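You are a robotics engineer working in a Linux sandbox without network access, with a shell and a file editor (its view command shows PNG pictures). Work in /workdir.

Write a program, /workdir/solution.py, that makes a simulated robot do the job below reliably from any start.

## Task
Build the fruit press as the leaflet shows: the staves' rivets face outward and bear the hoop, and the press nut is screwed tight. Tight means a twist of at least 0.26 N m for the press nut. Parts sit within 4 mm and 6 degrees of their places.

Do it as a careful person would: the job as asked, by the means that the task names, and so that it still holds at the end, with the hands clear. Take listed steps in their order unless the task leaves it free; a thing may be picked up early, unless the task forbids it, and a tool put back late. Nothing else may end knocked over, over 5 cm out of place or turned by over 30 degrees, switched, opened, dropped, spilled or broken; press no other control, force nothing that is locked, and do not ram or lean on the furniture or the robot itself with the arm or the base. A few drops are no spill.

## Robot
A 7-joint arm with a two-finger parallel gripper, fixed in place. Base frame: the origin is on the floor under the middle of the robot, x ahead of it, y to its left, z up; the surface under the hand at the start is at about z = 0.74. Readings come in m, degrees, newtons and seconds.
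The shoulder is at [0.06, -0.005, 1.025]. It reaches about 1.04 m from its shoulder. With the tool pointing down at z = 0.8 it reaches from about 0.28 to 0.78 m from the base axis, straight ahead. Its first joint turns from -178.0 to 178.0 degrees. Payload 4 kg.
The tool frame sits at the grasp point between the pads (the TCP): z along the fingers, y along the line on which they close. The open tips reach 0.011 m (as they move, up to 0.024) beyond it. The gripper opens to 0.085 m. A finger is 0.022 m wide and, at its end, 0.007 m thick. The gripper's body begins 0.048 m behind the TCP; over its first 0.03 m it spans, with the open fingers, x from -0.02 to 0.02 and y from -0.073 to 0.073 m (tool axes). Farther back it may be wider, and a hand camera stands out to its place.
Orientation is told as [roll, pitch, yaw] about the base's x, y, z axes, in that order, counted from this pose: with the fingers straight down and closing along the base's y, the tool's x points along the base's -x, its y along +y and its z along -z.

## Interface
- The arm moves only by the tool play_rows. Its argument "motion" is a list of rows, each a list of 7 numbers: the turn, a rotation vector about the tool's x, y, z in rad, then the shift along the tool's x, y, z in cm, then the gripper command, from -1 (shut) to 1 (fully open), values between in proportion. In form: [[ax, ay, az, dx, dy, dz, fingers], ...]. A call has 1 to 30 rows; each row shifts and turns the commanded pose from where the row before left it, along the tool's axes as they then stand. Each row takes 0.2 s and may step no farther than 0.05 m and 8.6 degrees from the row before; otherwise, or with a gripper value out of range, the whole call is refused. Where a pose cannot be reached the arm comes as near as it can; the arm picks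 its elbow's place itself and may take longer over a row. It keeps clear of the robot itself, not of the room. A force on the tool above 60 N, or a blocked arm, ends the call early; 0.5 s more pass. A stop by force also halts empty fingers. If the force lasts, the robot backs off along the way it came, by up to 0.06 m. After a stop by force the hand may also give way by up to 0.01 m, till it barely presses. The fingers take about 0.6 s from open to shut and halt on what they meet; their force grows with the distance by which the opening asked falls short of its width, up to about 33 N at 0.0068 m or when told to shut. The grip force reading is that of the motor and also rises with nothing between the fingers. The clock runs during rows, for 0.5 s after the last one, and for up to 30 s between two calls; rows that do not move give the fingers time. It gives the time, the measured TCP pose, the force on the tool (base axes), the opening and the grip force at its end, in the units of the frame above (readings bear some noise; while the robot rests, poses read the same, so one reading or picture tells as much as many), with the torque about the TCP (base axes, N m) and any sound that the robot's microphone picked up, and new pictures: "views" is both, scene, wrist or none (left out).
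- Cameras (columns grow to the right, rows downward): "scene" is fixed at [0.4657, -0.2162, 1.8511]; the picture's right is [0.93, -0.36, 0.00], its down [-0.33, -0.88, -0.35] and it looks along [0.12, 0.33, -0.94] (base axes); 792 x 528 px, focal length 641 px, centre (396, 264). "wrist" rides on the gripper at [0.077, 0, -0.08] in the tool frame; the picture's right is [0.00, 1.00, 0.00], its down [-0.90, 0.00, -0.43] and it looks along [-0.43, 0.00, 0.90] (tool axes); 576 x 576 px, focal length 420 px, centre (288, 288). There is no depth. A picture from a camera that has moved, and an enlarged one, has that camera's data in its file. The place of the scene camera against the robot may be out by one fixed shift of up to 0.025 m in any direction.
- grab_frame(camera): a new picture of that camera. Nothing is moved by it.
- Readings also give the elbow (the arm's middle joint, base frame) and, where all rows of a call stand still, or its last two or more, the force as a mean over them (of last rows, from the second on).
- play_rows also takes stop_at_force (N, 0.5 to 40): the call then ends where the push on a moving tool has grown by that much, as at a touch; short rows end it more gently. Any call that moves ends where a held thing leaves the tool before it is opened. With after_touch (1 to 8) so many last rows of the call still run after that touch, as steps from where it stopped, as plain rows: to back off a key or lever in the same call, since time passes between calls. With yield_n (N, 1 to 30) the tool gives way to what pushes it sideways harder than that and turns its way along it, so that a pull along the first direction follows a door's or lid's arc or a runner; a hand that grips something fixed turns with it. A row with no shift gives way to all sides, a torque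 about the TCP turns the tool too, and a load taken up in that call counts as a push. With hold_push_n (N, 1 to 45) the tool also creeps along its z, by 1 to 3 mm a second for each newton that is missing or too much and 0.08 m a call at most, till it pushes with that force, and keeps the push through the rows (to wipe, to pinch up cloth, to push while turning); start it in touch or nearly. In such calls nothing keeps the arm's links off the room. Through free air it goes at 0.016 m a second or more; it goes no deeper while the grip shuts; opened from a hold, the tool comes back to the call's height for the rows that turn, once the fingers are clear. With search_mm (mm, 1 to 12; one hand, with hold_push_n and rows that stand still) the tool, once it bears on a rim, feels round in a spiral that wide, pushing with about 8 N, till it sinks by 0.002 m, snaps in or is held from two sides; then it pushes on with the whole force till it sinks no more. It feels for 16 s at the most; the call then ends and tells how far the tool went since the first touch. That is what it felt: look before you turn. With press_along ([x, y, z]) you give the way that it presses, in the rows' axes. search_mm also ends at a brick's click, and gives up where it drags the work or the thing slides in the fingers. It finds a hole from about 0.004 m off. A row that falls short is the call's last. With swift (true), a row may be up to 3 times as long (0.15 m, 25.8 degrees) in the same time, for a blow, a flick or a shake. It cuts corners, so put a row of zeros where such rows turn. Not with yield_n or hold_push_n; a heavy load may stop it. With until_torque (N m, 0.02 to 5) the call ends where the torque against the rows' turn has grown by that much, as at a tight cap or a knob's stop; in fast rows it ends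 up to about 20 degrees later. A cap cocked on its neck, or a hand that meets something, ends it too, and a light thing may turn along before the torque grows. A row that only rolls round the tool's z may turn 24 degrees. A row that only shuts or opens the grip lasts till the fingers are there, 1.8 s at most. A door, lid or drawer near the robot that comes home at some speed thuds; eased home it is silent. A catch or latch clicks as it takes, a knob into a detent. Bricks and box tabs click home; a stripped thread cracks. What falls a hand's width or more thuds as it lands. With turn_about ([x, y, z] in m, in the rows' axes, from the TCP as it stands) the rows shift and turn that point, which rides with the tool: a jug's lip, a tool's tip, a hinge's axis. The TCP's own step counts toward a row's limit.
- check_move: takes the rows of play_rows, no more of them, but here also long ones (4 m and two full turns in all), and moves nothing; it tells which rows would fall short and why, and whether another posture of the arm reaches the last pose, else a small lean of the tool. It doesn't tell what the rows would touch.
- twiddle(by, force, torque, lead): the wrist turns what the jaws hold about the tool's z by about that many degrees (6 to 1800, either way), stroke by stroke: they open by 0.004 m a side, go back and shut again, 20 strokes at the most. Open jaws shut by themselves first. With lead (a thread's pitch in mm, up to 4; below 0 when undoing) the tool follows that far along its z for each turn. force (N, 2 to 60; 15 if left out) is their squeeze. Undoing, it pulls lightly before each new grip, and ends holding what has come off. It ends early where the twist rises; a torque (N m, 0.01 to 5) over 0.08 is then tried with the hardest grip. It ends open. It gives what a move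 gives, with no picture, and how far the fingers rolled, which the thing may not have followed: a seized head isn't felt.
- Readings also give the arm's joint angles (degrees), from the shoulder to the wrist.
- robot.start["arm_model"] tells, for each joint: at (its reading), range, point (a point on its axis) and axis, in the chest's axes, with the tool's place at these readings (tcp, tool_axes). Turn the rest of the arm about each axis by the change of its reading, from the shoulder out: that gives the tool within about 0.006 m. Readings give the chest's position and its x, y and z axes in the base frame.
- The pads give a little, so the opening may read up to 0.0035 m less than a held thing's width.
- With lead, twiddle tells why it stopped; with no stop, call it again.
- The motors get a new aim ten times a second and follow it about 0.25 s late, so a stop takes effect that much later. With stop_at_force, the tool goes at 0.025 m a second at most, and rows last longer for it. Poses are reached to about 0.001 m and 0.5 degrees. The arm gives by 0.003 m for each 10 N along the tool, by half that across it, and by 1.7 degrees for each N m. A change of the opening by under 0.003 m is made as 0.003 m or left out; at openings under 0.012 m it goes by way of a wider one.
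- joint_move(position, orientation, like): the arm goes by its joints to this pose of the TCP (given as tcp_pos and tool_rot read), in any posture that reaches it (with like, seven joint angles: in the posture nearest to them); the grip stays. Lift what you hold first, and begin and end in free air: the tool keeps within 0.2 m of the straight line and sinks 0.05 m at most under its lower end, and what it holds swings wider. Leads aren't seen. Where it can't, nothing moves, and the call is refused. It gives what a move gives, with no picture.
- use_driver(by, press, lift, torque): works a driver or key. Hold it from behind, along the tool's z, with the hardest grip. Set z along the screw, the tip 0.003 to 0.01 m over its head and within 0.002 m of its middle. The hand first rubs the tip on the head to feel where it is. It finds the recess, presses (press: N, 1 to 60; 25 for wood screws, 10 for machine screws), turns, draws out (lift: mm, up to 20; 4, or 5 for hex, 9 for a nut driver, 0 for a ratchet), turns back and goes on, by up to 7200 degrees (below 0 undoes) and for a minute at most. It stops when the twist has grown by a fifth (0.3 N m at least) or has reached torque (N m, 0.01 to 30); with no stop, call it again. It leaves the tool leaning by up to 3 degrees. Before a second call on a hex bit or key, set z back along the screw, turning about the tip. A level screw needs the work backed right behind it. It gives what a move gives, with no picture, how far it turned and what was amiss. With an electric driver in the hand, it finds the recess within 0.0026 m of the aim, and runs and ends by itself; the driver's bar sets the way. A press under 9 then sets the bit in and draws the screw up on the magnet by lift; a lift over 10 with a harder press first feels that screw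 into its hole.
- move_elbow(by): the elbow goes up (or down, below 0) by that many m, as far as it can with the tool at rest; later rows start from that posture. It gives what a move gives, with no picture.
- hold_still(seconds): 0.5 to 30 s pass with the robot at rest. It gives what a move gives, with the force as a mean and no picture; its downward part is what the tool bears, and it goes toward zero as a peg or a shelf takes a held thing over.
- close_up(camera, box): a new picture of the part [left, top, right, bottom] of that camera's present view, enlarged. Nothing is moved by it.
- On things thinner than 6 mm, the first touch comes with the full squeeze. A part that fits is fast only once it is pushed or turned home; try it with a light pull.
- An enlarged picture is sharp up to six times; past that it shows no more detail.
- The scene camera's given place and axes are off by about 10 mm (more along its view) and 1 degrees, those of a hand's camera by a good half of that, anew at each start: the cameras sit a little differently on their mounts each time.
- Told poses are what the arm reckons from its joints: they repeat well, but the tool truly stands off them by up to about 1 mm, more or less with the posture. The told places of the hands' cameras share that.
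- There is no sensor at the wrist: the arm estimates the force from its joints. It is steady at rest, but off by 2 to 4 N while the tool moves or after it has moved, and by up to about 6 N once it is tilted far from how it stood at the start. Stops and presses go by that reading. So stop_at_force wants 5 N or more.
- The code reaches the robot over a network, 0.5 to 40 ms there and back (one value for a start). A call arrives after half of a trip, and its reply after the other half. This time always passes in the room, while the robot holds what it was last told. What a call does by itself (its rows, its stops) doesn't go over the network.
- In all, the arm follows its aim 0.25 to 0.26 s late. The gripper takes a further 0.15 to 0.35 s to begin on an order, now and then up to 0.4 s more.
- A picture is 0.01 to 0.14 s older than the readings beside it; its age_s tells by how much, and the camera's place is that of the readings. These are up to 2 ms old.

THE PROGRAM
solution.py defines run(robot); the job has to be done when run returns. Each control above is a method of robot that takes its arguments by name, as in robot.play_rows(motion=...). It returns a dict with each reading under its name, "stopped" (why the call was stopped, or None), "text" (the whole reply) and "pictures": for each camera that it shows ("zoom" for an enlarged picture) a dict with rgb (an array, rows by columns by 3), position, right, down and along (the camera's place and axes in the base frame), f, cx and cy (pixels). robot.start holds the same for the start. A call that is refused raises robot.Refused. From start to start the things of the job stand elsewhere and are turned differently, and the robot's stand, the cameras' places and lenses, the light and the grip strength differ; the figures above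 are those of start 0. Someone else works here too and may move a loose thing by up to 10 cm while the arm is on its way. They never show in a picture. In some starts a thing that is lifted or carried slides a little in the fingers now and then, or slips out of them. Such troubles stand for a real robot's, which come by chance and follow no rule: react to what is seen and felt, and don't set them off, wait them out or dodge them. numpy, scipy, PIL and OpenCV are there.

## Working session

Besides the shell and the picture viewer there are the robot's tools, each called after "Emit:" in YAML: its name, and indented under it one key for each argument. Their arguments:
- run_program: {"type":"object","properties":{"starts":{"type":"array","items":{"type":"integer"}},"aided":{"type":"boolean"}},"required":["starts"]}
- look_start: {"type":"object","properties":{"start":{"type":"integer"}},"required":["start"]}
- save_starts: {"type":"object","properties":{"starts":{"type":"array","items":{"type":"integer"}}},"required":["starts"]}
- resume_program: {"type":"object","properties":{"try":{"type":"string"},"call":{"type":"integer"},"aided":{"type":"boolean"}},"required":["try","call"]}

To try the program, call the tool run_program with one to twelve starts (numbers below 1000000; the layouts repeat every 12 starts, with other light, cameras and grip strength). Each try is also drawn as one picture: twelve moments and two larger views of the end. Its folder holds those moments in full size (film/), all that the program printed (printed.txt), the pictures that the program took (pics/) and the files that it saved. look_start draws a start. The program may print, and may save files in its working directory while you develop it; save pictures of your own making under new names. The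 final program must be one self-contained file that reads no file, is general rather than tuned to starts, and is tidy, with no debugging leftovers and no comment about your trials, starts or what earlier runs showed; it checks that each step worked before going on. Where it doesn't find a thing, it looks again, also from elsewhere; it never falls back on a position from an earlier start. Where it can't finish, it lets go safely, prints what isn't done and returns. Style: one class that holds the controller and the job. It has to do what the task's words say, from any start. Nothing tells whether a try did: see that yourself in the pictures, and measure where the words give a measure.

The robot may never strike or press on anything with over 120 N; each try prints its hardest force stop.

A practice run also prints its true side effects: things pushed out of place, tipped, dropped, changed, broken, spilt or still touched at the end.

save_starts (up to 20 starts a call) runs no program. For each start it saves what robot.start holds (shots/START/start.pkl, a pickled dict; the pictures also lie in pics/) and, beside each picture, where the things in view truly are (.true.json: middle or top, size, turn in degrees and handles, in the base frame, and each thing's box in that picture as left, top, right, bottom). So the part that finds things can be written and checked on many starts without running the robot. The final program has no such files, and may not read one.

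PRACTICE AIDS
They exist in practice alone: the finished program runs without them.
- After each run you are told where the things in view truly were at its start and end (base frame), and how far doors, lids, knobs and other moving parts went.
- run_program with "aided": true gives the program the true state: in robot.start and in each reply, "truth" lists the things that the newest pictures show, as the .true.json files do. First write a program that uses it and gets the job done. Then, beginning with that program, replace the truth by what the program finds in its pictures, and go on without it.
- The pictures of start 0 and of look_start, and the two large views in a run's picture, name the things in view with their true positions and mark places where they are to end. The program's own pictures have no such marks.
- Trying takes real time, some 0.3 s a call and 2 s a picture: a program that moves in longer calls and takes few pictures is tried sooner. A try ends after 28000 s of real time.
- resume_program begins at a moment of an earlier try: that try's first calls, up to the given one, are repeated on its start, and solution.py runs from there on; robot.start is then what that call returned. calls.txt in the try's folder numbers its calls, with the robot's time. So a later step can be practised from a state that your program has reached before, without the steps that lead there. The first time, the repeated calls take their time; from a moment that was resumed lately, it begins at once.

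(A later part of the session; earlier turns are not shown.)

```bash
cd /workdir; cat src/50_class.py; cat dev/build.py dev/lib.py dev/t_survey.py
```

```text
class Trouble(Exception):
    """A step did not go as it should; the job looks again and goes on."""


class PressBuilder:
    """Drives the arm and builds the fruit press."""

    def __init__(self, robot):
        self.robot = robot
        self.arm = arm_of(robot.start)
        self.reading = robot.start
        self.aim = self.tool
        self.fingers = 1.0
        picture = robot.start['pictures']['wrist']
        self.told_axes = self.tool[:3, :3].T @ camera_pose(picture)[:3, :3]
        self.mount = inv(self.tool) @ camera_pose(picture)
        self.press = None
        self.surroundings = shape()
        self.parts = []
        self.held = None
        self.views = []

    # ------------------------------------------------------------ moving

    @property
    def tool(self):
        return tool_pose(self.reading)

    @property
    def force(self):
        return np.array(self.reading['wrist_force'])

    def play(self, poses, free=True, **options):
        """Runs through the poses; returns whether all were played. In free air the aim is trimmed to the readings."""
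        for i in range(0, len(poses), 30):
            batch = poses[i:i + 30]
            self.reading = self.robot.play_rows(motion=rows_for(self.aim, batch, self.fingers), **options)
            distance, angle = apart(batch[-1], self.tool)
            if self.reading['stopped'] or distance > 0.015 or angle > rad(3):
                self.aim = self.tool
                return False
            self.aim = batch[-1]
        if free:
            self.aim = nudged(self.aim, 0.25 * twist_between(self.aim, self.tool))
        return True

    def glide(self, T, step=0.03, **options):
        """A straight move."""
        return self.play(between(self.aim, T, step), **options)

    def set_opening(self, opening):
        self.fingers = float(np.clip(2 * opening / FULL_OPENING - 1, -1, 1))

    def grip(self, opening):
        self.set_opening(opening)
        self.play([self.aim], free=False)

    def world(self, but=()):
        """Everything that stands still, as one shape."""
        things = [placed(SHAPES[p.kind], p.T) for p in self.parts if p is not self.held and not any(p is b for b in but)]
        return join(placed(PRESS, self.press), self.surroundings, *things)

    def load(self):
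        """The solids that move with the tool."""
        hand = join(hand_at(self.reading['width']), hand_at((self.fingers + 1) / 2 * FULL_OPENING))
        return join(hand, placed(only(SHAPES[self.held.kind], 'boxes', 'drums'), self.held.in_hand)) if self.held else hand

    def joints(self):
        """The joint angles of the arm's simple model at the present aim."""
        now = rad(self.reading['joint angles'])
        options = postures(self.arm, self.aim, rad(steps(90, 3)))
        if options is None:
            return now
        options = np.r_[options, options * (1, 1, 1, 1, 1, -1, 1) + np.pi * np.array([0, 0, 0, 0, 1, 0, 1])]
        options += np.round((now - options) / (2 * np.pi)) * 2 * np.pi
        return options[np.argmin(np.linalg.norm(options - now, axis=1))]

    def route(self, start, goal, solids, cloud):
        """Poses along a clear path between two postures, raised at the shoulder as far as needed; None if there is none."""
        first, last = forward(self.arm, start)[0], forward(self.arm, goal)[0]
        ends = [(T, clearance(solids, T, cloud, self.press)) for T in (first, last)]
        for rise, ramp in ((0, 0.3), (0.12, 0.3), (0.24, 0.25), (0.24, 0.08), (0.4, 0.25), (0.4, 0.08), (0.6, 0.12)):
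            def at(s):
                along = np.clip((s - 0.6 * (0.3 - ramp)) / (1 - 1.2 * (0.3 - ramp)), 0, 1)
                lift = rise * np.sin(np.pi / 2 * min(1, s / 0.3, (1 - s) / 0.3))
                return forward(self.arm, start + (goal - start) * along - lift * np.eye(7)[1])[0]

            poses, s, gap = [first], 0.0, ends[0][1]
            while s < 1 and len(poses) < 200:
                step = min(1 - s, 0.25)
                while True:
                    T = at(s + step)
                    excess = stride(poses[-1], T, np.clip(gap, 0.012, 0.045))
                    if excess <= 1:
                        break
                    step *= 0.93 / excess
                s, gap = s + step, clearance(solids, T, cloud, self.press)
                poses.append(T)
                if gap < min([0.028] + [g - 0.002 + 0.15 * apart(T, end)[0] for end, g in ends]):
                    break
            else:
                if s >= 1:
                    return poses[1:]
        return None

    def travel(self, T):
        """Goes to a pose by a clear path."""
        goal, _ = posture(self.arm, T)
        if goal is None:
            raise Trouble('a pose is out of reach')
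        for _ in range(3):
            poses = self.route(self.joints(), goal, self.load(), self.world().cloud)
            if poses is None:
                raise Trouble('there is no clear path')
            if apart(self.aim, poses[0])[0] > 0.048 or apart(self.aim, poses[0])[1] > rad(8.5):
                poses = between(self.aim, poses[0]) + poses[1:]
            if self.play(poses):
                return
            if self.reading['stopped']:
                raise Trouble('the arm was stopped: ' + str(self.reading['stopped']))
        raise Trouble('the arm falls short of a pose')

    def reachable(self, T, solids, cloud, margin):
        return posture(self.arm, T)[0] is not None and clearance(solids, T, cloud, self.press, margin + MM) >= margin

    # ------------------------------------------------------------ looking

    def snap(self, box=None):
        """A wrist picture, or an enlarged part of it."""
        if box is None:
            picture = self.robot.grab_frame(camera='wrist')['pictures']['wrist']
        else:
            picture = self.robot.close_up(camera='wrist', box=box)['pictures']['zoom']
        tool = pose(self.reading['tcp_pos'], camera_pose(picture)[:3, :3] @ self.told_axes.T)
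        view = make_view(picture, tool @ self.mount, placed(hand_in_view(self.reading['width']), tool))
        view.tool = tool
        return view

    def viewpoint(self, target, distance, azimuth, slant, roll):
        """The tool pose that shows the target, above the fingers in the picture, from this direction."""
        out = bearing(azimuth) * np.sin(slant) + Z * np.cos(slant)
        eye = frame(target + out * distance, -out, bearing(azimuth - np.pi / 2)) @ turn(Z, roll) @ turn(X, rad(-9))
        return eye @ inv(self.mount)

    def visit(self, poses):
        """Goes to each pose that can be reached, the nearest first, and yields there."""
        left = [(T, posture(self.arm, T)[0]) for T in poses]
        while left:
            now = rad(self.reading['joint angles'])
            T, _ = left.pop(int(np.argmin([effort(now, q) for _, q in left])))
            try:
                self.travel(T)
            except Trouble:
                continue
            yield T

    def choose_views(self, points, aims, distance, count, slants=(30,), blockers=None, known=()):
        """Up to count viewpoints that, with the known views, show the points from as many sides as can be."""
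        sides = np.array([bearing(a) for a in np.arange(8) * np.pi / 4])
        focal = self.robot.start['pictures']['wrist']['f'] / self.robot.start['pictures']['wrist']['cx']

        def worth(eye):
            local = apply(inv(eye), points)
            u, v = (local[:, :2] / np.maximum(local[:, 2:], 1e-3) * focal).T
            seen = (np.abs(u) < 0.92) & (v > -0.92) & ((v < 0.15) | ((v < 0.75) & (np.abs(u) < 0.35)))
            if blockers is not None:
                seen &= ~hidden(points, eye[:3, 3], blockers)
            out = eye[:3, 3] - points
            sharp = np.minimum(distance / np.linalg.norm(out, axis=1), 1) ** 2
            return (seen * sharp)[:, None] * np.clip(0.25 + unit(out) @ sides.T / 0.5, 0.1, 1)

        options = []
        for aim, azimuth, slant, roll in itertools.product(aims, np.arange(10) * np.pi / 5, slants, np.arange(4) * np.pi / 2):
            T = self.viewpoint(aim, distance, azimuth, rad(slant), roll)
            q, strain = posture(self.arm, T)
            if q is not None and strain < 1.2:
                options.append((T, q, worth(T @ self.mount)))
        solids, cloud = self.load(), self.world().cloud
        have = sum((worth(view.eye) for view in known), np.zeros((len(points), 8)))
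        chosen, postures_so_far = [], [rad(self.reading['joint angles'])]
        while options and len(chosen) < count:
            gains = [(np.exp(-have) * (1 - np.exp(-w))).sum() / (1 + 0.12 * min(effort(q, p) for p in postures_so_far)) for _, q, w in options]
            for i in np.argsort(gains)[::-1]:
                T, q, w = options[i]
                options[i] = None
                if clearance(solids, T, cloud, self.press) > 0.03:
                    chosen.append(T)
                    postures_so_far.append(q)
                    have = have + w
                    break
            options = [option for option in options if option is not None]
        return chosen

    def locate_press(self):
        """Finds the press and, from several views of it, the wrist camera's true place on the hand."""
        picture = self.robot.start['pictures']['scene']
        scene = make_view(picture, camera_pose(picture))
        guesses = red_places(scene, TABLE_GUESS + 0.05) + [0.6 * bearing(a) + Z * (TABLE_GUESS + 0.05) for a in rad([0, 30, -30, 60, -60])]
        for guess in guesses:
            self.press = shift(guess[0], guess[1], TABLE_GUESS - TABLE)
            self.surroundings = unexplored(self.press)
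            for _ in self.visit(self.choose_views(self.press[None, :3, 3], [self.press[:3, 3]], 0.48, 1, (15, 25))):
                view = self.snap()
                ring, found = find_ring(view, self.press, 0.14)
                if found > 0.6 and self.measure_press(ring):
                    return
        raise Trouble('the press is not to be seen')

    def measure_press(self, ring):
        self.press = pose(ring[:3, 3]) @ turn(Z, heading(ring[:3, 0]))
        self.surroundings = unexplored(self.press)
        centre, solids, cloud = self.press[:3, 3], self.load(), self.world().cloud
        back, poses = heading(-centre), []
        for azimuth, slant, roll in ((0, 40, 180), (-70, 32, 180), (70, 32, 180), (100, 32, 0), (-100, 32, 0), (180, 18, 0), (30, 30, 0)):
            options = [self.viewpoint(centre, d, back + rad(azimuth), rad(slant - less), rad(roll)) for d in (0.36, 0.41) for less in (0, 12)]
            poses += [T for T in options if self.reachable(T, solids, cloud, 0.03)][:1]
        views, rings, wide = [], [], []
        for _ in self.visit(poses):
            wide.append(self.snap())
            view = self.snap(zoom_box(wide[-1], centre, 0.115))
            ring, found = find_ring(view, self.press, 0.028)
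            if found > 0.6:
                views.append(view)
                rings.append(ring)
        if len(views) < 4:
            return False
        T, mount = rough_mount(views, rings, self.mount)
        T, mount = calibrate(RING, T, views, mount, (3, 2.5, 2, 1.5, 1.2, 1, 0.8))
        for view in wide:
            view.eye = view.tool @ mount
        turns = [T @ turn(Z, k * np.pi / 5) for k in range(10)]
        T = max(turns, key=lambda T: rate(join(RACKS, BOARD_EDGE), T, wide, np.zeros((1, 6)), 1.5 * MM)[0])
        self.press, self.mount = calibrate(PRESS, T, views + wide, mount, (1.5, 1.2, 1, 0.8, 0.7))
        self.views = wide
        return all(fit(RING, self.press, [view], (0.8,), give=[1e-5] * 6)[1] > 0.7 for view in views)

    def survey(self):
        """Pictures of the board and the table round it from many sides."""
        points = apply(self.press, [(x, y, BOARD) for x in steps(0.55, 0.05) for y in steps(0.25, 0.05) + 0.04 if x < 0.05 or (y < 0.2 and round(x / 0.05) % 2)])
        aims = apply(self.press, [(x, y, BOARD) for x in steps(0.45, 0.15) for y in (-0.1, 0.04, 0.18)])
        for _ in self.visit(self.choose_views(points, aims, 0.40, 16, known=self.views)):
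            self.views.append(self.snap())

import glob,sys
upto=sys.argv[1] if len(sys.argv)>1 else '99'
txt=''.join(open(f).read() for f in sorted(glob.glob('/workdir/src/*.py')) if f.split('/')[-1][:2]<=upto)
for extra in sys.argv[2:]: txt+='\n'+open(extra).read()
compile(txt,'solution.py','exec')
open('/workdir/solution.py','w').write(txt)
import glob,pickle,sys,time
def load(upto='99'):
    g=sys._getframe(1).f_globals
    for f in sorted(glob.glob('/workdir/src/*.py')):
        if f.split('/')[-1][:2]<=upto: exec(compile(open(f).read(),f,'exec'),g)
def mont(ims,out,cols=3,scale=1.):
    sys.path.insert(0,'/workdir'); import mont as m; m.mont(ims,out,cols,scale)
def dataset(path):
    g=sys._getframe(1).f_globals
    import numpy as np
    d=pickle.load(open(path if isinstance(path,str) else f'/workdir/data/s{path}.pkl','rb'))
    d['views']=[undump(v,g) for v in d['views']]
    return g['Record'](**d)
def undump(v,g):
    view=g['make_view'](dict(rgb=v['rgb'],f=v['f'],cx=v['centre'][0]+.5,cy=v['centre'][1]+.5),v['eye'],g['Record'](**v['hand']))
    view.tool=v['tool'];return view
NAMES={'press stave':'stave','pressing block':'block','press hoop':'hoop','pressing plate':'plate','brass washer':'washer'}
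def truths(d):
    import numpy as np
    return [(NAMES.get(t['name'],t['name']),np.array(t['centre']),t) for t in d.truth]
def crops(views,point,radius,shapes=(),n=6,size=280,blockers=None):
    g=sys._getframe(1).f_globals;import numpy as np,cv2
    out=[]
    for v in g['showing'](views,point,n):
        px,dep=g['project'](v,point);k=size/(2*radius*v.f/dep)
        M=np.array([[k,0,size/2-k*px[0]],[0,k,size/2-k*px[1]]])
        im=cv2.warpAffine(v.rgb,M,(size,size),flags=cv2.INTER_CUBIC)
        for j,s in enumerate(shapes):
            t=g['trace'](s,v,blockers)
            for p in t.pixels: cv2.circle(im,tuple(int(x*16) for x in M@np.r_[p,1]),14,[(0,255,0),(0,128,255),(255,0,255),(255,255,0)][j%4],-1,cv2.LINE_AA,4)
        out.append(im)
    return out+[np.zeros((size,size,3),np.uint8)]*(n-len(out))
import time,pickle
def dumpviews(views): return [dict(rgb=v.rgb,f=v.f,centre=v.centre,eye=v.eye,tool=getattr(v,'tool',None),hand=vars(v.hand)) for v in views]
def run(robot):
    t=time.time();B=PressBuilder(robot);m0=B.mount
    truth={}
    class Spy:
        start=robot.start;Refused=robot.Refused
        def __getattr__(s,n):
            def f(**k):
                r=getattr(robot,n)(**k)
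                for th in r.get('truth') or []: truth[th['name'],tuple(th['centre'])]=th
                if r.get('stopped'): print('stopped',r['stopped'])
                return r
            return f
    B.robot=Spy()
    B.locate_press()
    d=inv(m0)@B.mount
    print('press',np.round(B.press[:3,3],4),round(np.degrees(heading(B.press[:3,0])),2),'mount',np.round(d[:3,3]*1000,1),np.round(np.degrees(rotvec(d)),2),len(B.views),'t',round(time.time()-t),B.reading['clock'])
    B.survey()
    print(len(B.views),'t',round(time.time()-t),B.reading['clock'])
    sc=robot.grab_frame(camera='scene')['pictures']['scene']
    pickle.dump(dict(views=dumpviews(B.views),press=B.press,mount=B.mount,truth=list(truth.values()),scene=sc,reading={k:v for k,v in B.reading.items() if k not in('pictures','truth')}),open('survey.pkl','wb'))
```

```bash
cd /workdir; cat src/32_search.py src/34_find.py src/36_parts.py
```

```text
def hand_mask(view):
    """True where the hand does not cover the picture."""
    if 'free' not in view.maps:
        grid = np.stack(np.meshgrid(np.arange(3, view.size[0], 6), np.arange(3, view.size[1], 6)), -1)
        covered = hidden(view.eye[:3, 3] + 3.0 * rays(view, grid).reshape(-1, 3), view.eye[:3, 3], view.hand, -2 * MM)
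        covered = cv2.dilate(covered.reshape(grid.shape[:2]).astype(np.uint8), np.ones((3, 3), np.uint8))
        view.maps['free'] = cv2.resize(1 - covered, tuple(view.size), interpolation=cv2.INTER_NEAREST)
    return view.maps['free']


def edge_field(view, blur):
    """Thinned edges as (cos, sin) of twice their normal's angle, weighted by clearness and spread by blur pixels."""
    if 'edges' not in view.maps:
        smooth = cv2.GaussianBlur(view.light, (0, 0), 0.6)
        grey = smooth.mean(2, keepdims=True)
        channels = np.concatenate([grey, 1.15 * (smooth - grey)], 2)
        gx, gy = (cv2.Sobel(channels, cv2.CV_32F, *order, scale=0.25) for order in ((1, 0), (0, 1)))
        field = cv2.GaussianBlur(np.stack([dot(gx, gx) - dot(gy, gy), 2 * dot(gx, gy)], -1), (0, 0), 0.7)
        size = np.sqrt(np.hypot(field[..., 0], field[..., 1]))
        angle = np.arctan2(field[..., 1], field[..., 0]) / 2
        grid = np.stack(np.meshgrid(*[np.arange(n, dtype=np.float32) for n in view.size]), -1)
        step = np.stack([np.cos(angle), np.sin(angle)], -1)
        ridge = (size >= sample(size, grid + step)) & (size > sample(size, grid - step))
        clear = np.maximum(size - 1.5 * np.median(size), 0)
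        weight = ridge * hand_mask(view) * clear / (clear + 0.03) / np.abs(step).max(-1) / (size ** 2 + 1e-9)
        view.maps['edges'] = (field * weight[..., None]).astype(np.float16)
    blur = max(1, round(blur))
    if blur not in view.maps:
        field = cv2.GaussianBlur(view.maps['edges'].astype(np.float32), (0, 0), blur) * np.float32(2.5 * blur)
        view.maps[blur] = field / np.maximum(np.hypot(field[..., :1], field[..., 1:]), 1)
    return view.maps[blur]


def support(view, points, tangents, tolerance):
    """How well an edge of the picture runs through each point along its tangent (0 to 1), and whether it is in view."""
    pixels, depth = project(view, points)
    along = project(view, points + tangents * 1e-3)[0] - pixels
    seen = within(view, pixels) & (sample(hand_mask(view), pixels) > 0)
    if not seen.any():
        return np.zeros(seen.shape), seen
    field = sample(edge_field(view, tolerance * view.f / np.median(depth[seen][::7])), pixels)
    x, y = along[..., 0], along[..., 1]
    agree = np.maximum(field[..., 0] * (y * y - x * x) - field[..., 1] * 2 * x * y, 0) / (x * x + y * y + 1e-12)
    return seen * agree ** 3 / (dot(field, field) + 1e-6), seen


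def rate(s, T, views, twists, tolerance, blockers=None, samples=70):
    """Edge support of a shape at T nudged by each of the twists."""
    here = placed(only(s, 'wire', 'rods', 'balls', 'boxes', 'drums'), T)
    turns = Rotation.from_rotvec(twists[:, :3]).as_matrix().transpose(0, 2, 1)
    total, count = np.zeros(len(twists)), np.full(len(twists), 10.0)
    for view in views:
        eye = view.eye[:3, 3]
        points, tangents, _ = outline(here, eye)
        keep = ~hidden(points, eye, here)
        if blockers is not None:
            keep[keep] = ~hidden(points[keep], eye, blockers)
        keep = np.flatnonzero(keep)[::max(1, keep.sum() // samples)]
        if len(keep):
            value, seen = support(view, (points[keep] - T[:3, 3]) @ turns + T[:3, 3] + twists[:, None, 3:], tangents[keep] @ turns, tolerance)
            total, count = total + value.sum(1), count + seen.sum(1)
    return total / count


def twist_grid(rx=(0,), ry=(0,), rz=(0,), x=(0,), y=(0,), z=(0,)):
    return np.stack(np.meshgrid(rx, ry, rz, x, y, z), -1).reshape(-1, 6).astype(float)


def best_of(s, T, views, twists, tolerance, blockers=None):
    scores = np.concatenate([rate(s, T, views, twists[i:i + 4000], tolerance, blockers) for i in range(0, len(twists), 4000)])
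    return nudged(T, twists[np.argmax(scores)]), scores.max()


def steps(limit, step):
    return np.arange(-round(limit / step), round(limit / step) + 1) * step


LEVEL = (1e-5, 1e-5, 0.3, 0.02, 0.02, 0.02)


def find_ring(view, T, radius):
    """The socket ring's pose in one view, up to a tenth of a turn, searched for within a radius of T."""
    coarse = join(rim(98.5, -6, step=14), rim(72, 0, step=14), rim(53.5, 0, step=14))
    T, _ = best_of(coarse, T, [view], twist_grid(x=steps(radius, 0.004), y=steps(radius, 0.004), z=steps(0.015, 0.015)), 0.003)
    toward = unit(view.eye[:3, 3] - T[:3, 3])
    twists = twist_grid(rz=rad(steps(18, 3)), x=steps(0.006, 0.002), y=steps(0.006, 0.002), z=steps(0.024, 0.006))
    twists[:, 3:] += np.outer(twists[:, 5], toward - Z)
    T, _ = best_of(RING, T, [view], twists, 0.0012)
    return fit(RING, T, [view], (2, 1.5, 1.2, 1.0, 0.8, 0.8), give=(0.02, 0.02) + LEVEL[2:], slack=1e-6)


def calibrate(s, T, views, mount, reaches):
    """Finds the camera's true mount on the hand and the level pose T of a shape that all the views show."""
    for reach in reaches:
        here, rows, misses, weights = placed(s, T), [], [], []
        for i, view in enumerate(views):
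            view.eye = view.tool @ mount
            points, ways, miss, clear = edge_pulls(here, view, reach * MM)
            shifts = np.zeros((len(points), len(views), 3))
            shifts[:, i] = ways
            axes = view.eye[:3, :3]
            rows.append(np.c_[np.cross(points - T[:3, 3], ways), ways, -np.cross(points - view.eye[:3, 3], ways) @ axes,
                              -ways @ axes, shifts.reshape(len(points), 3 * len(views))])
            misses.append(miss)
            weights.append(clear ** 2)
        stiffness = np.r_[LEVEL, [0.02] * 3, [0.01] * 3, [0.25 * MM] * 3 * len(views)] ** -2.0
        x = robust_solve(np.concatenate(rows), np.concatenate(misses), np.concatenate(weights), stiffness, 0, 0.5 * reach * MM)
        T, mount = nudged(T, x[:6]), mount @ nudged(np.eye(4), x[6:12])
    for view in views:
        view.eye = view.tool @ mount
        view.maps.clear()
    return T, mount


def rough_mount(views, rings, mount):
    """The mount under which the ring, found in each view alone, comes to lie in one place; and that place."""
    rows = [np.c_[np.eye(3), -view.eye[:3, :3]] for view in views]
    prior = np.c_[np.zeros((3, 3)), 0.05 * np.eye(3)]
    x = np.linalg.lstsq(np.concatenate(rows + [prior]), np.concatenate([ring[:3, 3] for ring in rings] + [np.zeros(3)]), rcond=None)[0]
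    yaw = np.angle(sum(np.exp(10j * heading(ring[:3, 0])) for ring in rings)) / 10
    return pose(x[:3]) @ turn(Z, yaw), mount @ shift(*x[3:])


# ---------------------------------------------------------------- finding things

TABLE_GUESS = 0.74


def red_places(view, z):
    """Middles of the red patches in a view, taken to be at the height z, the largest first."""
    red, green, blue = np.moveaxis(view.light, 2, 0)
    mask = cv2.morphologyEx((red - green > 0.62).astype(np.uint8), cv2.MORPH_CLOSE, np.ones((9, 9), np.uint8))
    _, _, stats, middles = cv2.connectedComponentsWithStats(mask)
    places = [on_level(view, middles[i], z) for i in np.argsort(-stats[:, 4]) if i and stats[i, 4] > 100]
    return [p for p in places if 0.35 < np.hypot(p[0], p[1]) < 0.85][:3]


def unexplored(press):
    """A lid over all that may stand about before it has been looked at: high beyond the board, low over it."""
    away = heading(press[:3, 3])
    spots = np.array([(x, y) for x in steps(0.45, 0.015) for y in steps(0.7, 0.015)])
    height = np.where(spots[:, 0] > 0.2, 0.3, 0.13) + TABLE
    return shape(cloud=apply(pose(press[:3, 3]) @ turn(Z, away), np.c_[spots, height]))



def board_tint(views, press):
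    """The log colour of the bare grey board."""
    spots = apply(press, [(x, y, BOARD) for x in steps(0.42, 0.02) for y in steps(0.14, 0.02) if np.hypot(x, y) > 0.13])
    seen = [(view, project(view, spots)[0]) for view in views]
    return np.median(np.concatenate([sample(view.light, pixels[in_sight(view, pixels)]) for view, pixels in seen]), 0)


def in_sight(view, pixels, margin=2):
    return within(view, pixels, margin) & (sample(hand_mask(view), pixels) > 0)


def showing(views, point, most=12):
    """The views that have the point in sight, the sharpest first."""
    scales = []
    for view in views:
        pixel, depth = project(view, point[None])
        scales.append((view.f / depth * in_sight(view, pixel, 10))[0])
    return [views[k] for k in np.argsort(scales)[::-1][:most] if scales[k] > 0]


def finish_mask(view, finish):
    """Where a view shows this finish."""
    if finish not in view.maps:
        red, green, blue = np.moveaxis(cv2.GaussianBlur(view.light, (0, 0), 0.8) - view.grey, 2, 0)
        warm, yellow = red - green, green - blue
        if finish == 'dotted':
            grey = view.light.mean(2)
            size = int(view.f * 0.017) // 2 * 2 + 1
            strokes = [np.ones((1, size)), np.ones((size, 1)), np.eye(size - 2), np.eye(size - 2)[::-1]]
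            pit = np.min([cv2.morphologyEx(grey, cv2.MORPH_BLACKHAT, k.astype(np.uint8)) for k in strokes], 0)
            dots = (pit > 0.1) & (pit >= cv2.dilate(pit, np.ones((3, 3), np.uint8))) & (warm < 0.36)
            mask = cv2.boxFilter(dots.astype(np.float32), -1, (3 * size, 3 * size), normalize=False) > 2.5
        else:
            mask = {'pale wood': (warm > 0.12) & (warm < 0.45) & (yellow > 0.17) & (green > -1.15),
                    'brown wood': (warm > 0.24) & (warm < 0.56) & (yellow > 0.14) & (green < -0.1),
                    'red': warm > 0.44, 'iron': (np.abs(warm) < 0.17) & (np.abs(yellow) < 0.17) & (green < -0.3),
                    'brass': (warm > 0.06) & (warm < 0.36) & (yellow > 0.22)}[finish]
        view.maps[finish] = mask.astype(np.uint8)
    return view.maps[finish]


def likeness(kind, views, points, blockers=None):
    """For each row of points, the share of their sightings that show the finish of this kind of part."""
    total, count = np.zeros(len(points)), np.full(len(points), 1e-3)
    for view in views:
        rows = np.flatnonzero(within(view, project(view, points.mean(1))[0], -60))
        pixels = project(view, points[rows])[0]
        seen = in_sight(view, pixels)
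        if blockers is not None:
            seen[seen] = ~hidden(points[rows][seen], view.eye[:3, 3], blockers)
        total[rows] += (sample(finish_mask(view, FINISHES[kind]), pixels) * seen).sum(1)
        count[rows] += seen.sum(1)
    return total / count


def segments(view, press):
    """The straight edges of a view that lie over the table: the rays to their ends and the normals of their planes."""
    if 'segments' not in view.maps:
        found = cv2.createLineSegmentDetector(cv2.LSD_REFINE_STD, 0.8, 0.6, 1.0).detect(np.ascontiguousarray(view.rgb[..., 0]))[0]
        ends = np.zeros((0, 2, 2)) if found is None else found.reshape(-1, 2, 2).astype(float)
        middles, along = ends.mean(1), ends[:, 1] - ends[:, 0]
        spots = on_level(view, middles, press[2, 3] + BOARD)
        length = np.linalg.norm(along, axis=1) * project(view, spots)[1] / view.f
        local = apply(inv(press), spots)
        keep = (length > 0.013) & (sample(hand_mask(view), middles) > 0) & (np.abs(local[:, :2] - (0, 0.07)) < (0.75, 0.36)).all(1)
        across = unit(along[:, ::-1] * (1, -1)) * 2.5
        sides = sample(view.light, np.stack([middles + across, middles - across]))
        keep &= (sides[..., 0] - sides[..., 2]).max(0) > 0.35
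        ends = rays(view, ends[keep])
        view.maps['segments'] = ends, unit(np.cross(ends[:, 0], ends[:, 1]))
    return view.maps['segments']


def crossings(a, b, press):
    """The lines in space, as pairs of ends, that an edge of the view a and one of the view b may both show."""
    (ends_a, planes_a), (ends_b, planes_b) = segments(a, press), segments(b, press)
    from_a, from_b = a.eye[:3, 3], b.eye[:3, 3]
    depths = (planes_b @ (from_b - from_a)) / (ends_a @ planes_b.T + 1e-12)
    heights = from_a[2] + depths * ends_a[..., 2:] - press[2, 3]
    fine = ((heights > TABLE - 12 * MM) & (heights < 0.1)).all(1) & (np.abs(planes_a @ planes_b.T) < 0.96)
    i, j = np.nonzero(fine)
    line = from_a + depths[i, :, j][..., None] * ends_a[i]
    other = from_b + ends_b[j] * ((planes_a[i] @ (from_a - from_b))[:, None] / (dot(ends_b[j], planes_a[i, None]) + 1e-12))[..., None]
    length, way = np.linalg.norm(line[:, 1] - line[:, 0], axis=1), unit(line[:, 1] - line[:, 0])
    low, high = np.sort(dot(other - line[:, :1], way[:, None]), 1).T
    shared, whole = np.minimum(high, length) - np.maximum(low, 0), np.maximum(high, length) - np.minimum(low, 0)
    keep = (shared > 0.014) & (shared > 0.55 * whole) & (whole < 0.12)
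    span = np.c_[np.minimum(low, 0), np.maximum(high, length)]
    return (line[:, :1] + span[..., None] * way[:, None])[keep]


def mean_support(views, points, tangents, tolerance, facing=None):
    """Edge support over all views for each row of points; facing(eye) tells which of them can be seen from there."""
    total, count = np.zeros(len(points)), np.full(len(points), 0.8 * points.shape[1])
    for view in views:
        rows = np.flatnonzero(within(view, project(view, points.mean(1))[0], -30))
        if len(rows):
            value, seen = support(view, points[rows], tangents[rows], tolerance)
            weight = seen if facing is None else seen * facing(view.eye[:3, 3], rows)
            total[rows] += (value * weight).sum(1)
            count[rows] += weight.sum(1)
    return total / count


def lines_in_space(views, press, known, most):
    """The best supported straight edges that are not those of the known shapes."""
    lines = np.concatenate([np.zeros((0, 2, 3))] + [crossings(a, b, press) for a, b in itertools.combinations(views, 2)])
    if not len(lines):
        return []
    way, length = unit(lines[:, 1] - lines[:, 0]), np.linalg.norm(lines[:, 1] - lines[:, 0], axis=1)
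    points = lines[:, :1] + (lines[:, 1:] - lines[:, :1]) * np.linspace(0.08, 0.92, 5)[:, None]
    apart_from_known = cKDTree(known.cloud).query(points, distance_upper_bound=4.5 * MM)[0]
    keep = np.isinf(apart_from_known).mean(1) > 0.3
    lines, way, length, points = lines[keep], way[keep], length[keep], points[keep]
    worth = mean_support(views, points, np.broadcast_to(way[:, None], points.shape), 0.8 * MM)
    worth = worth * (worth > 0.17) * np.sqrt(length)
    chosen = []
    while len(chosen) < most and len(worth) and worth.max() > 0:
        k = np.argmax(worth)
        chosen.append(lines[k])
        offset = lines - lines[k].mean(0)
        along = offset @ way[k]
        beside = np.linalg.norm(offset - along[..., None] * way[k], axis=2).max(1)
        worth[(beside < 4 * MM) & (np.abs(along.mean(1)) < 0.5 * length[k] + 0.25 * length)] = 0
    return chosen


def box_support(views, centres, axes, half, tolerance):
    """Edge support of many boxes of one size; the rows of axes are each box's own axes."""
    spots, ways, faces = [], [], []
    for k, i, j in itertools.product(range(3), (-1, 1), (-1, 1)):
        n1, n2 = i * np.eye(3)[(k + 1) % 3], j * np.eye(3)[(k + 2) % 3]
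        count = int(np.clip(round(half[k] / 0.011), 1, 4))
        for along in (np.arange(count) + 0.5) / count * 2 - 1:
            spots.append((n1 + n2) * (half - 0.4 * MM) + np.eye(3)[k] * half * along)
            ways.append(np.eye(3)[k])
            faces.append((n1, n2))
    spots, faces = np.array(spots), np.array(faces)

    def facing(eye, rows):
        look = unit((axes[rows] @ (eye - centres[rows])[..., None])[..., 0])
        return np.maximum(look @ faces[:, 0].T, look @ faces[:, 1].T) > 0.15

    return mean_support(views, centres[:, None] + spots @ axes, np.array(ways) @ axes, tolerance, facing)


def boxes_on(line, half, edges, press):
    """Centres and axes of the boxes above the ground that have the line as part of an edge along one of the given axes."""
    way, length = unit(line[1] - line[0]), np.linalg.norm(line[1] - line[0])
    level = unit(np.cross(way, Z if abs(way[2]) < 0.9 else X))
    centres, axes = [np.zeros((0, 3))], [np.zeros((0, 3, 3))]
    for k in edges:
        spare = 2 * half[k] - length
        if -8 * MM < spare < 1.45 * half[k]:
            slides = np.linspace(-spare / 2, spare / 2, 1 if spare < 5 * MM else 2 if spare < 12 * MM else 4)
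            roll, hand, slide = (g.reshape(-1, 1) for g in np.meshgrid(np.arange(24) * np.pi / 12, (-1, 1), slides))
            first = level * np.cos(roll) + np.cross(way, level) * np.sin(roll)
            second = np.cross(way, first)
            centres.append(line.mean(0) + way * slide + first * half[(k + 1) % 3] + hand * second * half[(k + 2) % 3])
            axes.append(np.roll(np.stack([np.broadcast_to(way, first.shape), first, second], 1), k, 1))
    centres, axes = np.concatenate(centres), np.concatenate(axes)
    tips = centres[:, None] + (np.array(list(itertools.product((-1, 1), repeat=3))) * half) @ axes
    lowest = np.where(apply(inv(press), tips)[..., 1] > TABLE_FRONT, tips[..., 2] - press[2, 3] - TABLE, 0).min(1)
    keep = (lowest > -5 * MM) & (lowest < 0.085) & (centres[:, 2] > ground(press, centres))
    return centres[keep], axes[keep]


def peaks(places, scores, radius, most):
    """Indices of the best scores, no two of them from places nearer than the radius, and not too many from one spot."""
    scores, chosen = scores.copy(), []
    while len(chosen) < most and len(scores) and scores.max() > 0:
        chosen.append(np.argmax(scores))
        away = np.linalg.norm(places - places[chosen[-1]], axis=1)
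        scores *= (away >= radius) * np.where(away < 0.035, 0.88, 1.0)
    return chosen


def box_guesses(kind, lines, views, press, most):
    """Likely poses of staves or blocks along the lines."""
    half = SHAPES[kind].boxes[0, 12:] + 0.85 * MM
    options = [boxes_on(line, half, (2,) if kind == 'stave' else (0, 1, 2), press) for line in lines]
    centres, axes = (np.concatenate(column) for column in zip((np.zeros((0, 3)), np.zeros((0, 3, 3))), *options))
    alike = likeness(kind, views, centres[:, None] + CORES[kind] @ axes)
    centres, axes, alike = centres[alike > 0.4], axes[alike > 0.4], alike[alike > 0.4]
    scores = box_support(views, centres, axes, half, 1.0 * MM) * alike
    return [pose(centres[k], axes[k].T) for k in peaks(centres, scores * (scores > 0.1), 5 * MM, most)]


def climb(s, T, views, blockers, tilt, reach):
    """Improves the pose of a shape by trying many small changes, ever finer."""
    chance = np.random.default_rng(0)
    for share in (1.0, 0.7, 0.45, 0.3, 0.2):
        twists = chance.uniform(-1, 1, (300, 6)) * share * np.array([tilt, tilt, tilt, reach, reach, 1.5 * reach])
        twists[0], twists[1:60, :3] = 0, 0
        T, _ = best_of(s, T, views, twists, max(1.0 * MM, 0.45 * share * reach), blockers)
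    return T


def round_guesses(kind, cells, views, press, blockers, most):
    """Likely poses of a round part that stands or lies on one of the cells."""
    s = SHAPES[kind]
    body = shape(wire=s.wire[:len(s.wire) - len(MARKS.get(kind, shape()).wire)], rods=s.rods[:1], drums=s.drums[:2])
    cells = np.c_[cells[:, :2], ground(press, cells)]
    cells = cells[likeness(kind, views, cells[:, None] + CORES[kind][:4] * (1, 1, 0) + 0.012 * Z) > 0.28]
    lying = np.arange(12) * np.pi / 12 if kind == 'drain tube' else []
    options = []
    for R, extra in itertools.product([np.eye(4)] + [turn(Z, a) @ turn(Y, np.pi / 2) for a in lying], (0, 0.008, 0.017)):
        here = placed(body, R)
        points, tangents, _ = outline(here, 9.0 * Z)
        keep = np.flatnonzero(~hidden(points, 9.0 * Z, here))
        keep = keep[np.linspace(0, len(keep) - 1, 20).astype(int)]
        centres = cells + (extra - apply(R, s.cloud)[:, 2].min()) * Z
        scores = mean_support(views, centres[:, None] + points[keep], np.broadcast_to(tangents[keep], (len(cells), 20, 3)), 2 * MM)
        best = np.argsort(-scores)[:300]
        scores = scores[best] * likeness(kind, views, centres[best, None] + apply(R, CORES[kind]))
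        options += [(scores[k], shift(*centres[best[k]]) @ R) for k in peaks(centres[best], scores, 0.02, most)]
    guesses = []
    for k in peaks(np.array([T[:3, 3] for _, T in options]), np.array([score for score, _ in options]), 0.012, most):
        T = options[k][1]
        near = showing(views, T[:3, 3], 9)
        if kind != 'press nut':
            T = climb(body, T, near, blockers, min(0.45, 0.013 / np.linalg.norm(body.wire[:, :3], axis=1).max()), 0.006)
        if kind in MARKS:
            spins = np.c_[np.outer(rad(np.arange(0, 180, 2.5)), T[:3, 2]), np.zeros((72, 3))]
            T, _ = best_of(MARKS[kind], T, near, spins, (2.5 if kind == 'press nut' else 1.2) * MM)
        if kind == 'press nut':
            T = climb(MARKS[kind], T, near, blockers, 0.2, 0.008) @ shift(z=NUT_BAR)
            rolls = [T @ turn(X, a) @ shift(z=-NUT_BAR) for a in np.arange(24) * np.pi / 12]
            guesses += sorted(rolls, key=lambda T: -rate(body, T, near, twist_grid(), 1.5 * MM)[0])[:3]
        else:
            guesses.append(T)
    return guesses


def body_of(kind):
    """A part as far as it can be fitted without knowing which end of it is which."""
    return SLAT if kind == 'stave' else BRICK if kind == 'block' else SHAPES[kind]


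def credit(kind, T, views, blockers):
    """How well the views bear out a part at this pose, from 0 to 1. Either end of a stave counts for much."""
    here = placed(only(body_of(kind), 'wire', 'rods', 'balls', 'boxes', 'drums'), T)
    pulls = [edge_pulls(here, view, 0.8 * MM, blockers) for view in views]
    points, _, misses, clear = (np.concatenate(column) for column in zip(*pulls))
    values = np.minimum(clear / 0.45, 1) * np.exp(-0.5 * (misses / (0.7 * MM)) ** 2)
    total = values.sum() / (len(values) + 12)
    if kind == 'stave':
        along = (points - T[:3, 3]) @ T[:3, 2]
        ends = [(values[end].sum() + 5 * total) / (end.sum() + 6) for end in (along > 0.0535, along < -0.0535)]
        total = 0.5 * total + 0.3 * min(ends) + 0.2 * max(ends)
    return total * min(1.0, likeness(kind, views, apply(T, CORES[kind])[None], blockers)[0] / 0.8)


def neighbours_of(T, views, blockers):
    """Other poses of a stave that share edges with this one: slid along its length, or across by one side."""
    ends = shape(wire=SLAT.wire[np.abs(SLAT.wire[:, 5]) < 0.5], boxes=SLAT.boxes)
    slid, _ = best_of(ends, T, views, np.c_[np.zeros((61, 3)), np.outer(steps(0.045, 0.0015), T[:3, 2])], 0.8 * MM, blockers)
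    rolls = [slid @ shift(x) @ turn(Z, a) @ shift(-x) for x in (-0.015, 0.015) for a in rad([-14, 14])]
    return [slid, slid @ shift(y=0.007), slid @ shift(y=-0.007)] + rolls


def gap_between(kind, T, solids):
    """From a part to the nearest of the solids; below zero where they overlap."""
    points = apply(T, body_of(kind).cloud)
    far = np.linalg.norm(solids.boxes[:, :3] - T[:3, 3], axis=1) - np.linalg.norm(solids.boxes[:, 12:], axis=1)
    near = shape(boxes=solids.boxes[far < 0.11], drums=solids.drums)
    return distances(points, near).min()


def find_rivet(T, views, known):
    """A stave's pose turned so that its rivet is where the views show it, or where it alone can be; and whether that is sure."""
    poses = [T, T @ turn(Z, np.pi), T @ turn(X, np.pi), T @ turn(Y, np.pi)]
    heads = np.array([apply(T, RIVET + MM * Y) for T in poses])
    solids, scores = join(only(known, 'boxes', 'drums'), placed(only(SLAT, 'boxes'), T)), np.zeros(4)
    for view in views:
        pixels = project(view, heads)[0]
        red, green, _ = (sample(view.light, pixels) - view.grey).T
        seen = in_sight(view, pixels) & ~hidden(heads, view.eye[:3, 3], solids, -1.5 * MM)
        scores += seen * np.clip(np.minimum((-0.5 - green) / 0.25, (0.2 - red + green) / 0.1), -1.5, 1)
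    gaps = distances(np.array([apply(T, RIVET + 3 * MM * Y) for T in poses]), known)
    scores += 0.4 * (np.abs(gaps) < 1.5 * MM) - np.clip(-gaps / MM - 1.5, 0, 3)
    order = np.argsort(-scores)
    return poses[order[0]], scores[order[0]] > 1.2 + scores[order[1]] and scores[order[0]] > -0.5


def candidate(kind, T, views, known, reaches=(2.5, 1.5, 1.0, 0.8)):
    """A part fitted to the views from the pose T."""
    near = showing(views, T[:3, 3]) or views
    T, _ = fit(body_of(kind), T, near, reaches, known)
    return Record(kind=kind, T=T, views=near, credit=credit(kind, T, near, known), sure=kind != 'stave', fitted=False)


def detect(views, press, known, wanted, centre, reach):
    """The parts that the views show within reach (along, across the board) of the centre, at most so many of each kind.

    known: the shapes that are not looked for."""
    middle = apply(inv(press), centre)
    cells = apply(press, [(middle[0] + x, middle[1] + y, 0) for x in steps(reach[0], 0.004) for y in steps(reach[1], 0.004)])
    lines = lines_in_space(views, press, known, 260) if wanted.get('stave') or wanted.get('block') else []
    options, found = [], []
    for kind, count in wanted.items():
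        if count and kind in ('stave', 'block'):
            guesses = box_guesses(kind, lines, views, press, 24 + 10 * count)
        else:
            guesses = round_guesses(kind, cells, views, press, known, 5) if count else []
        options += [candidate(kind, T, views, known) for T in guesses]

    def worth(o):
        place, gap = apply(inv(press), o.T[:3, 3]), gap_between(o.kind, o.T, known)
        if (np.abs(place - middle)[:2] > reach).any() or place[1] < TABLE_FRONT or gap < -2.8 * MM or len(o.views) < 2:
            return 0
        return o.credit * (wanted[o.kind] > sum(p.kind == o.kind for p in found)) * np.interp(gap, (3 * MM, 12 * MM), (1, 0.65))

    while options:
        values = [worth(o) for o in options]
        best = options[int(np.argmax(values))]
        options = [o for o, value in zip(options, values) if value and o is not best]
        for _ in range(2 if best.kind == 'stave' else 0):
            best = max([best] + [candidate('stave', T, views, known) for T in neighbours_of(best.T, best.views, known)], key=worth)
        if worth(best) < 0.38:
            break
        found.append(best)
        known = join(known, placed(body_of(best.kind), best.T))
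        for o in options:
            if apart(o.T, best.T)[0] < 0.13 and worth(o):
                o.credit = credit(o.kind, o.T, o.views, known)
    for part in found:
        if part.kind == 'stave':
            part.T, part.sure = find_rivet(part.T, part.views, known)
    return found


def backdrop(views, press):
    """Walls round whatever large thing stands on the table behind the board, such as the leaflet."""
    spots = apply(press, np.stack(np.meshgrid(steps(0.8, 0.01), 0.33 + steps(0.15, 0.01), [TABLE], indexing='ij'), -1)[:, :, 0])
    bare = likeness('stave', views, spots.reshape(-1, 1, 3)).reshape(spots.shape[:2]) > 0.4
    taken = cv2.morphologyEx((~bare).astype(np.uint8), cv2.MORPH_CLOSE, np.ones((3, 3), np.uint8))
    taken = cv2.morphologyEx(taken, cv2.MORPH_OPEN, np.ones((11, 9), np.uint8), borderType=cv2.BORDER_CONSTANT, borderValue=0)
    taken = cv2.dilate(taken, np.ones((3, 3), np.uint8))
    walls = spots[taken > cv2.erode(taken, np.ones((3, 3), np.uint8), borderType=cv2.BORDER_CONSTANT, borderValue=0)]
    return shape(cloud=np.concatenate([walls + z * Z for z in np.arange(0.005, 0.31, 0.015)] + [spots[::2, ::2][taken[::2, ::2] > 0] + 0.3 * Z]))
```

```bash
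cd /workdir; cat dev/d5.py dev/both.sh; ls dev data runs; ls start0/pics
```

```text
from lib import *
load('50')
for s in map(int,sys.argv[1:]):
    d=dataset(s);W=placed(PRESS,d.press);grey=board_tint(d.views,d.press)
    for v in d.views:v.grey=grey
    t=time.time();F=detect(d.views,d.press,W,COUNTS,apply(d.press,(0,.06,0)),(.62,.28));out=[]
    sc=make_view(d.scene,camera_pose(d.scene));sc.grey=board_tint([sc],d.press);back=backdrop(d.views+[sc],d.press)
    pickle.dump([{k:v for k,v in vars(p).items() if k!='views'} for p in F],open(f'/workdir/data/f{s}.pkl','wb'));pickle.dump(back.cloud,open(f'/workdir/data/b{s}.pkl','wb'))
    tr=truths(d)
    for p in F:
        c=apply(p.T,(0,.003,0)) if p.kind=='stave' else p.T[:3,3]
        e,th=min([(np.linalg.norm(c-c_),th) for k,c_,th in tr if k==p.kind]+[(1,None)],key=lambda x:x[0])
        if p.kind=='stave':
            dt=np.degrees(lean(p.T[:3,2]))-th['tilt']
            out.append(f'{p.credit:.2f}'+('' if p.sure else '?')+('' if e<.0022 and abs(dt)<2.5 else f'!!{e*1000:.0f}/{dt:.0f}'))
        elif e>.0025 and e!=1: out.append(f'{p.kind[:2]}!!{e*1000:.0f}')
    print(s,f'{time.time()-t:.0f}s',len(F),' '.join(out),flush=True)
export OMP_NUM_THREADS=1 OPENBLAS_NUM_THREADS=1
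python3 $1 0 1 2 3 4 5 > ../tmp/o1 2>&1 & python3 $1 6 7 8 9 10 11 > ../tmp/o2 2>&1; wait; cat ../tmp/o1 ../tmp/o2
data:
b0.pkl
b1.pkl
b10.pkl
b11.pkl
b2.pkl
b3.pkl
b4.pkl
b5.pkl
b6.pkl
b7.pkl
b8.pkl
b9.pkl
f0.pkl
f1.pkl
f10.pkl
f11.pkl
f2.pkl
f3.pkl
f4.pkl
f5.pkl
f6.pkl
f7.pkl
f8.pkl
f9.pkl
s0.pkl
s1.pkl
s10.pkl
s11.pkl
s2.pkl
s3.pkl
s4.pkl
s5.pkl
s6.pkl
s7.pkl
s8.pkl
s9.pkl

dev:
ba.py
both.sh
build.py
d1.py
d2.py
d3.py
d4.py
d5.py
d6.py
d7.py
d8.py
ex_base.py
geo.py
geo1.py
geo2.py
geo3.py
geo4.py
geo5.py
geo6.py
grip.py
he8.pkl
he8_0.99.pkl
he8_0.995.pkl
he8_1.pkl
lib.py
pick.py
show.py
t0.py
t_arm.py
t_prec.py
t_survey.py
t_under.py
v1.py
v2.py
v3.py
v4.py
v5.py
v6.py
v7.py

runs:
002_start1
003_start0
004_start8
005_start9
006_start9
007_start0
008_start1
008_start10
008_start11
008_start2
008_start3
008_start4
008_start5
008_start6
008_start7
008_start8
008_start9
009_start11
000_scene.json
000_scene.png
000_wrist.json
000_wrist.png
```

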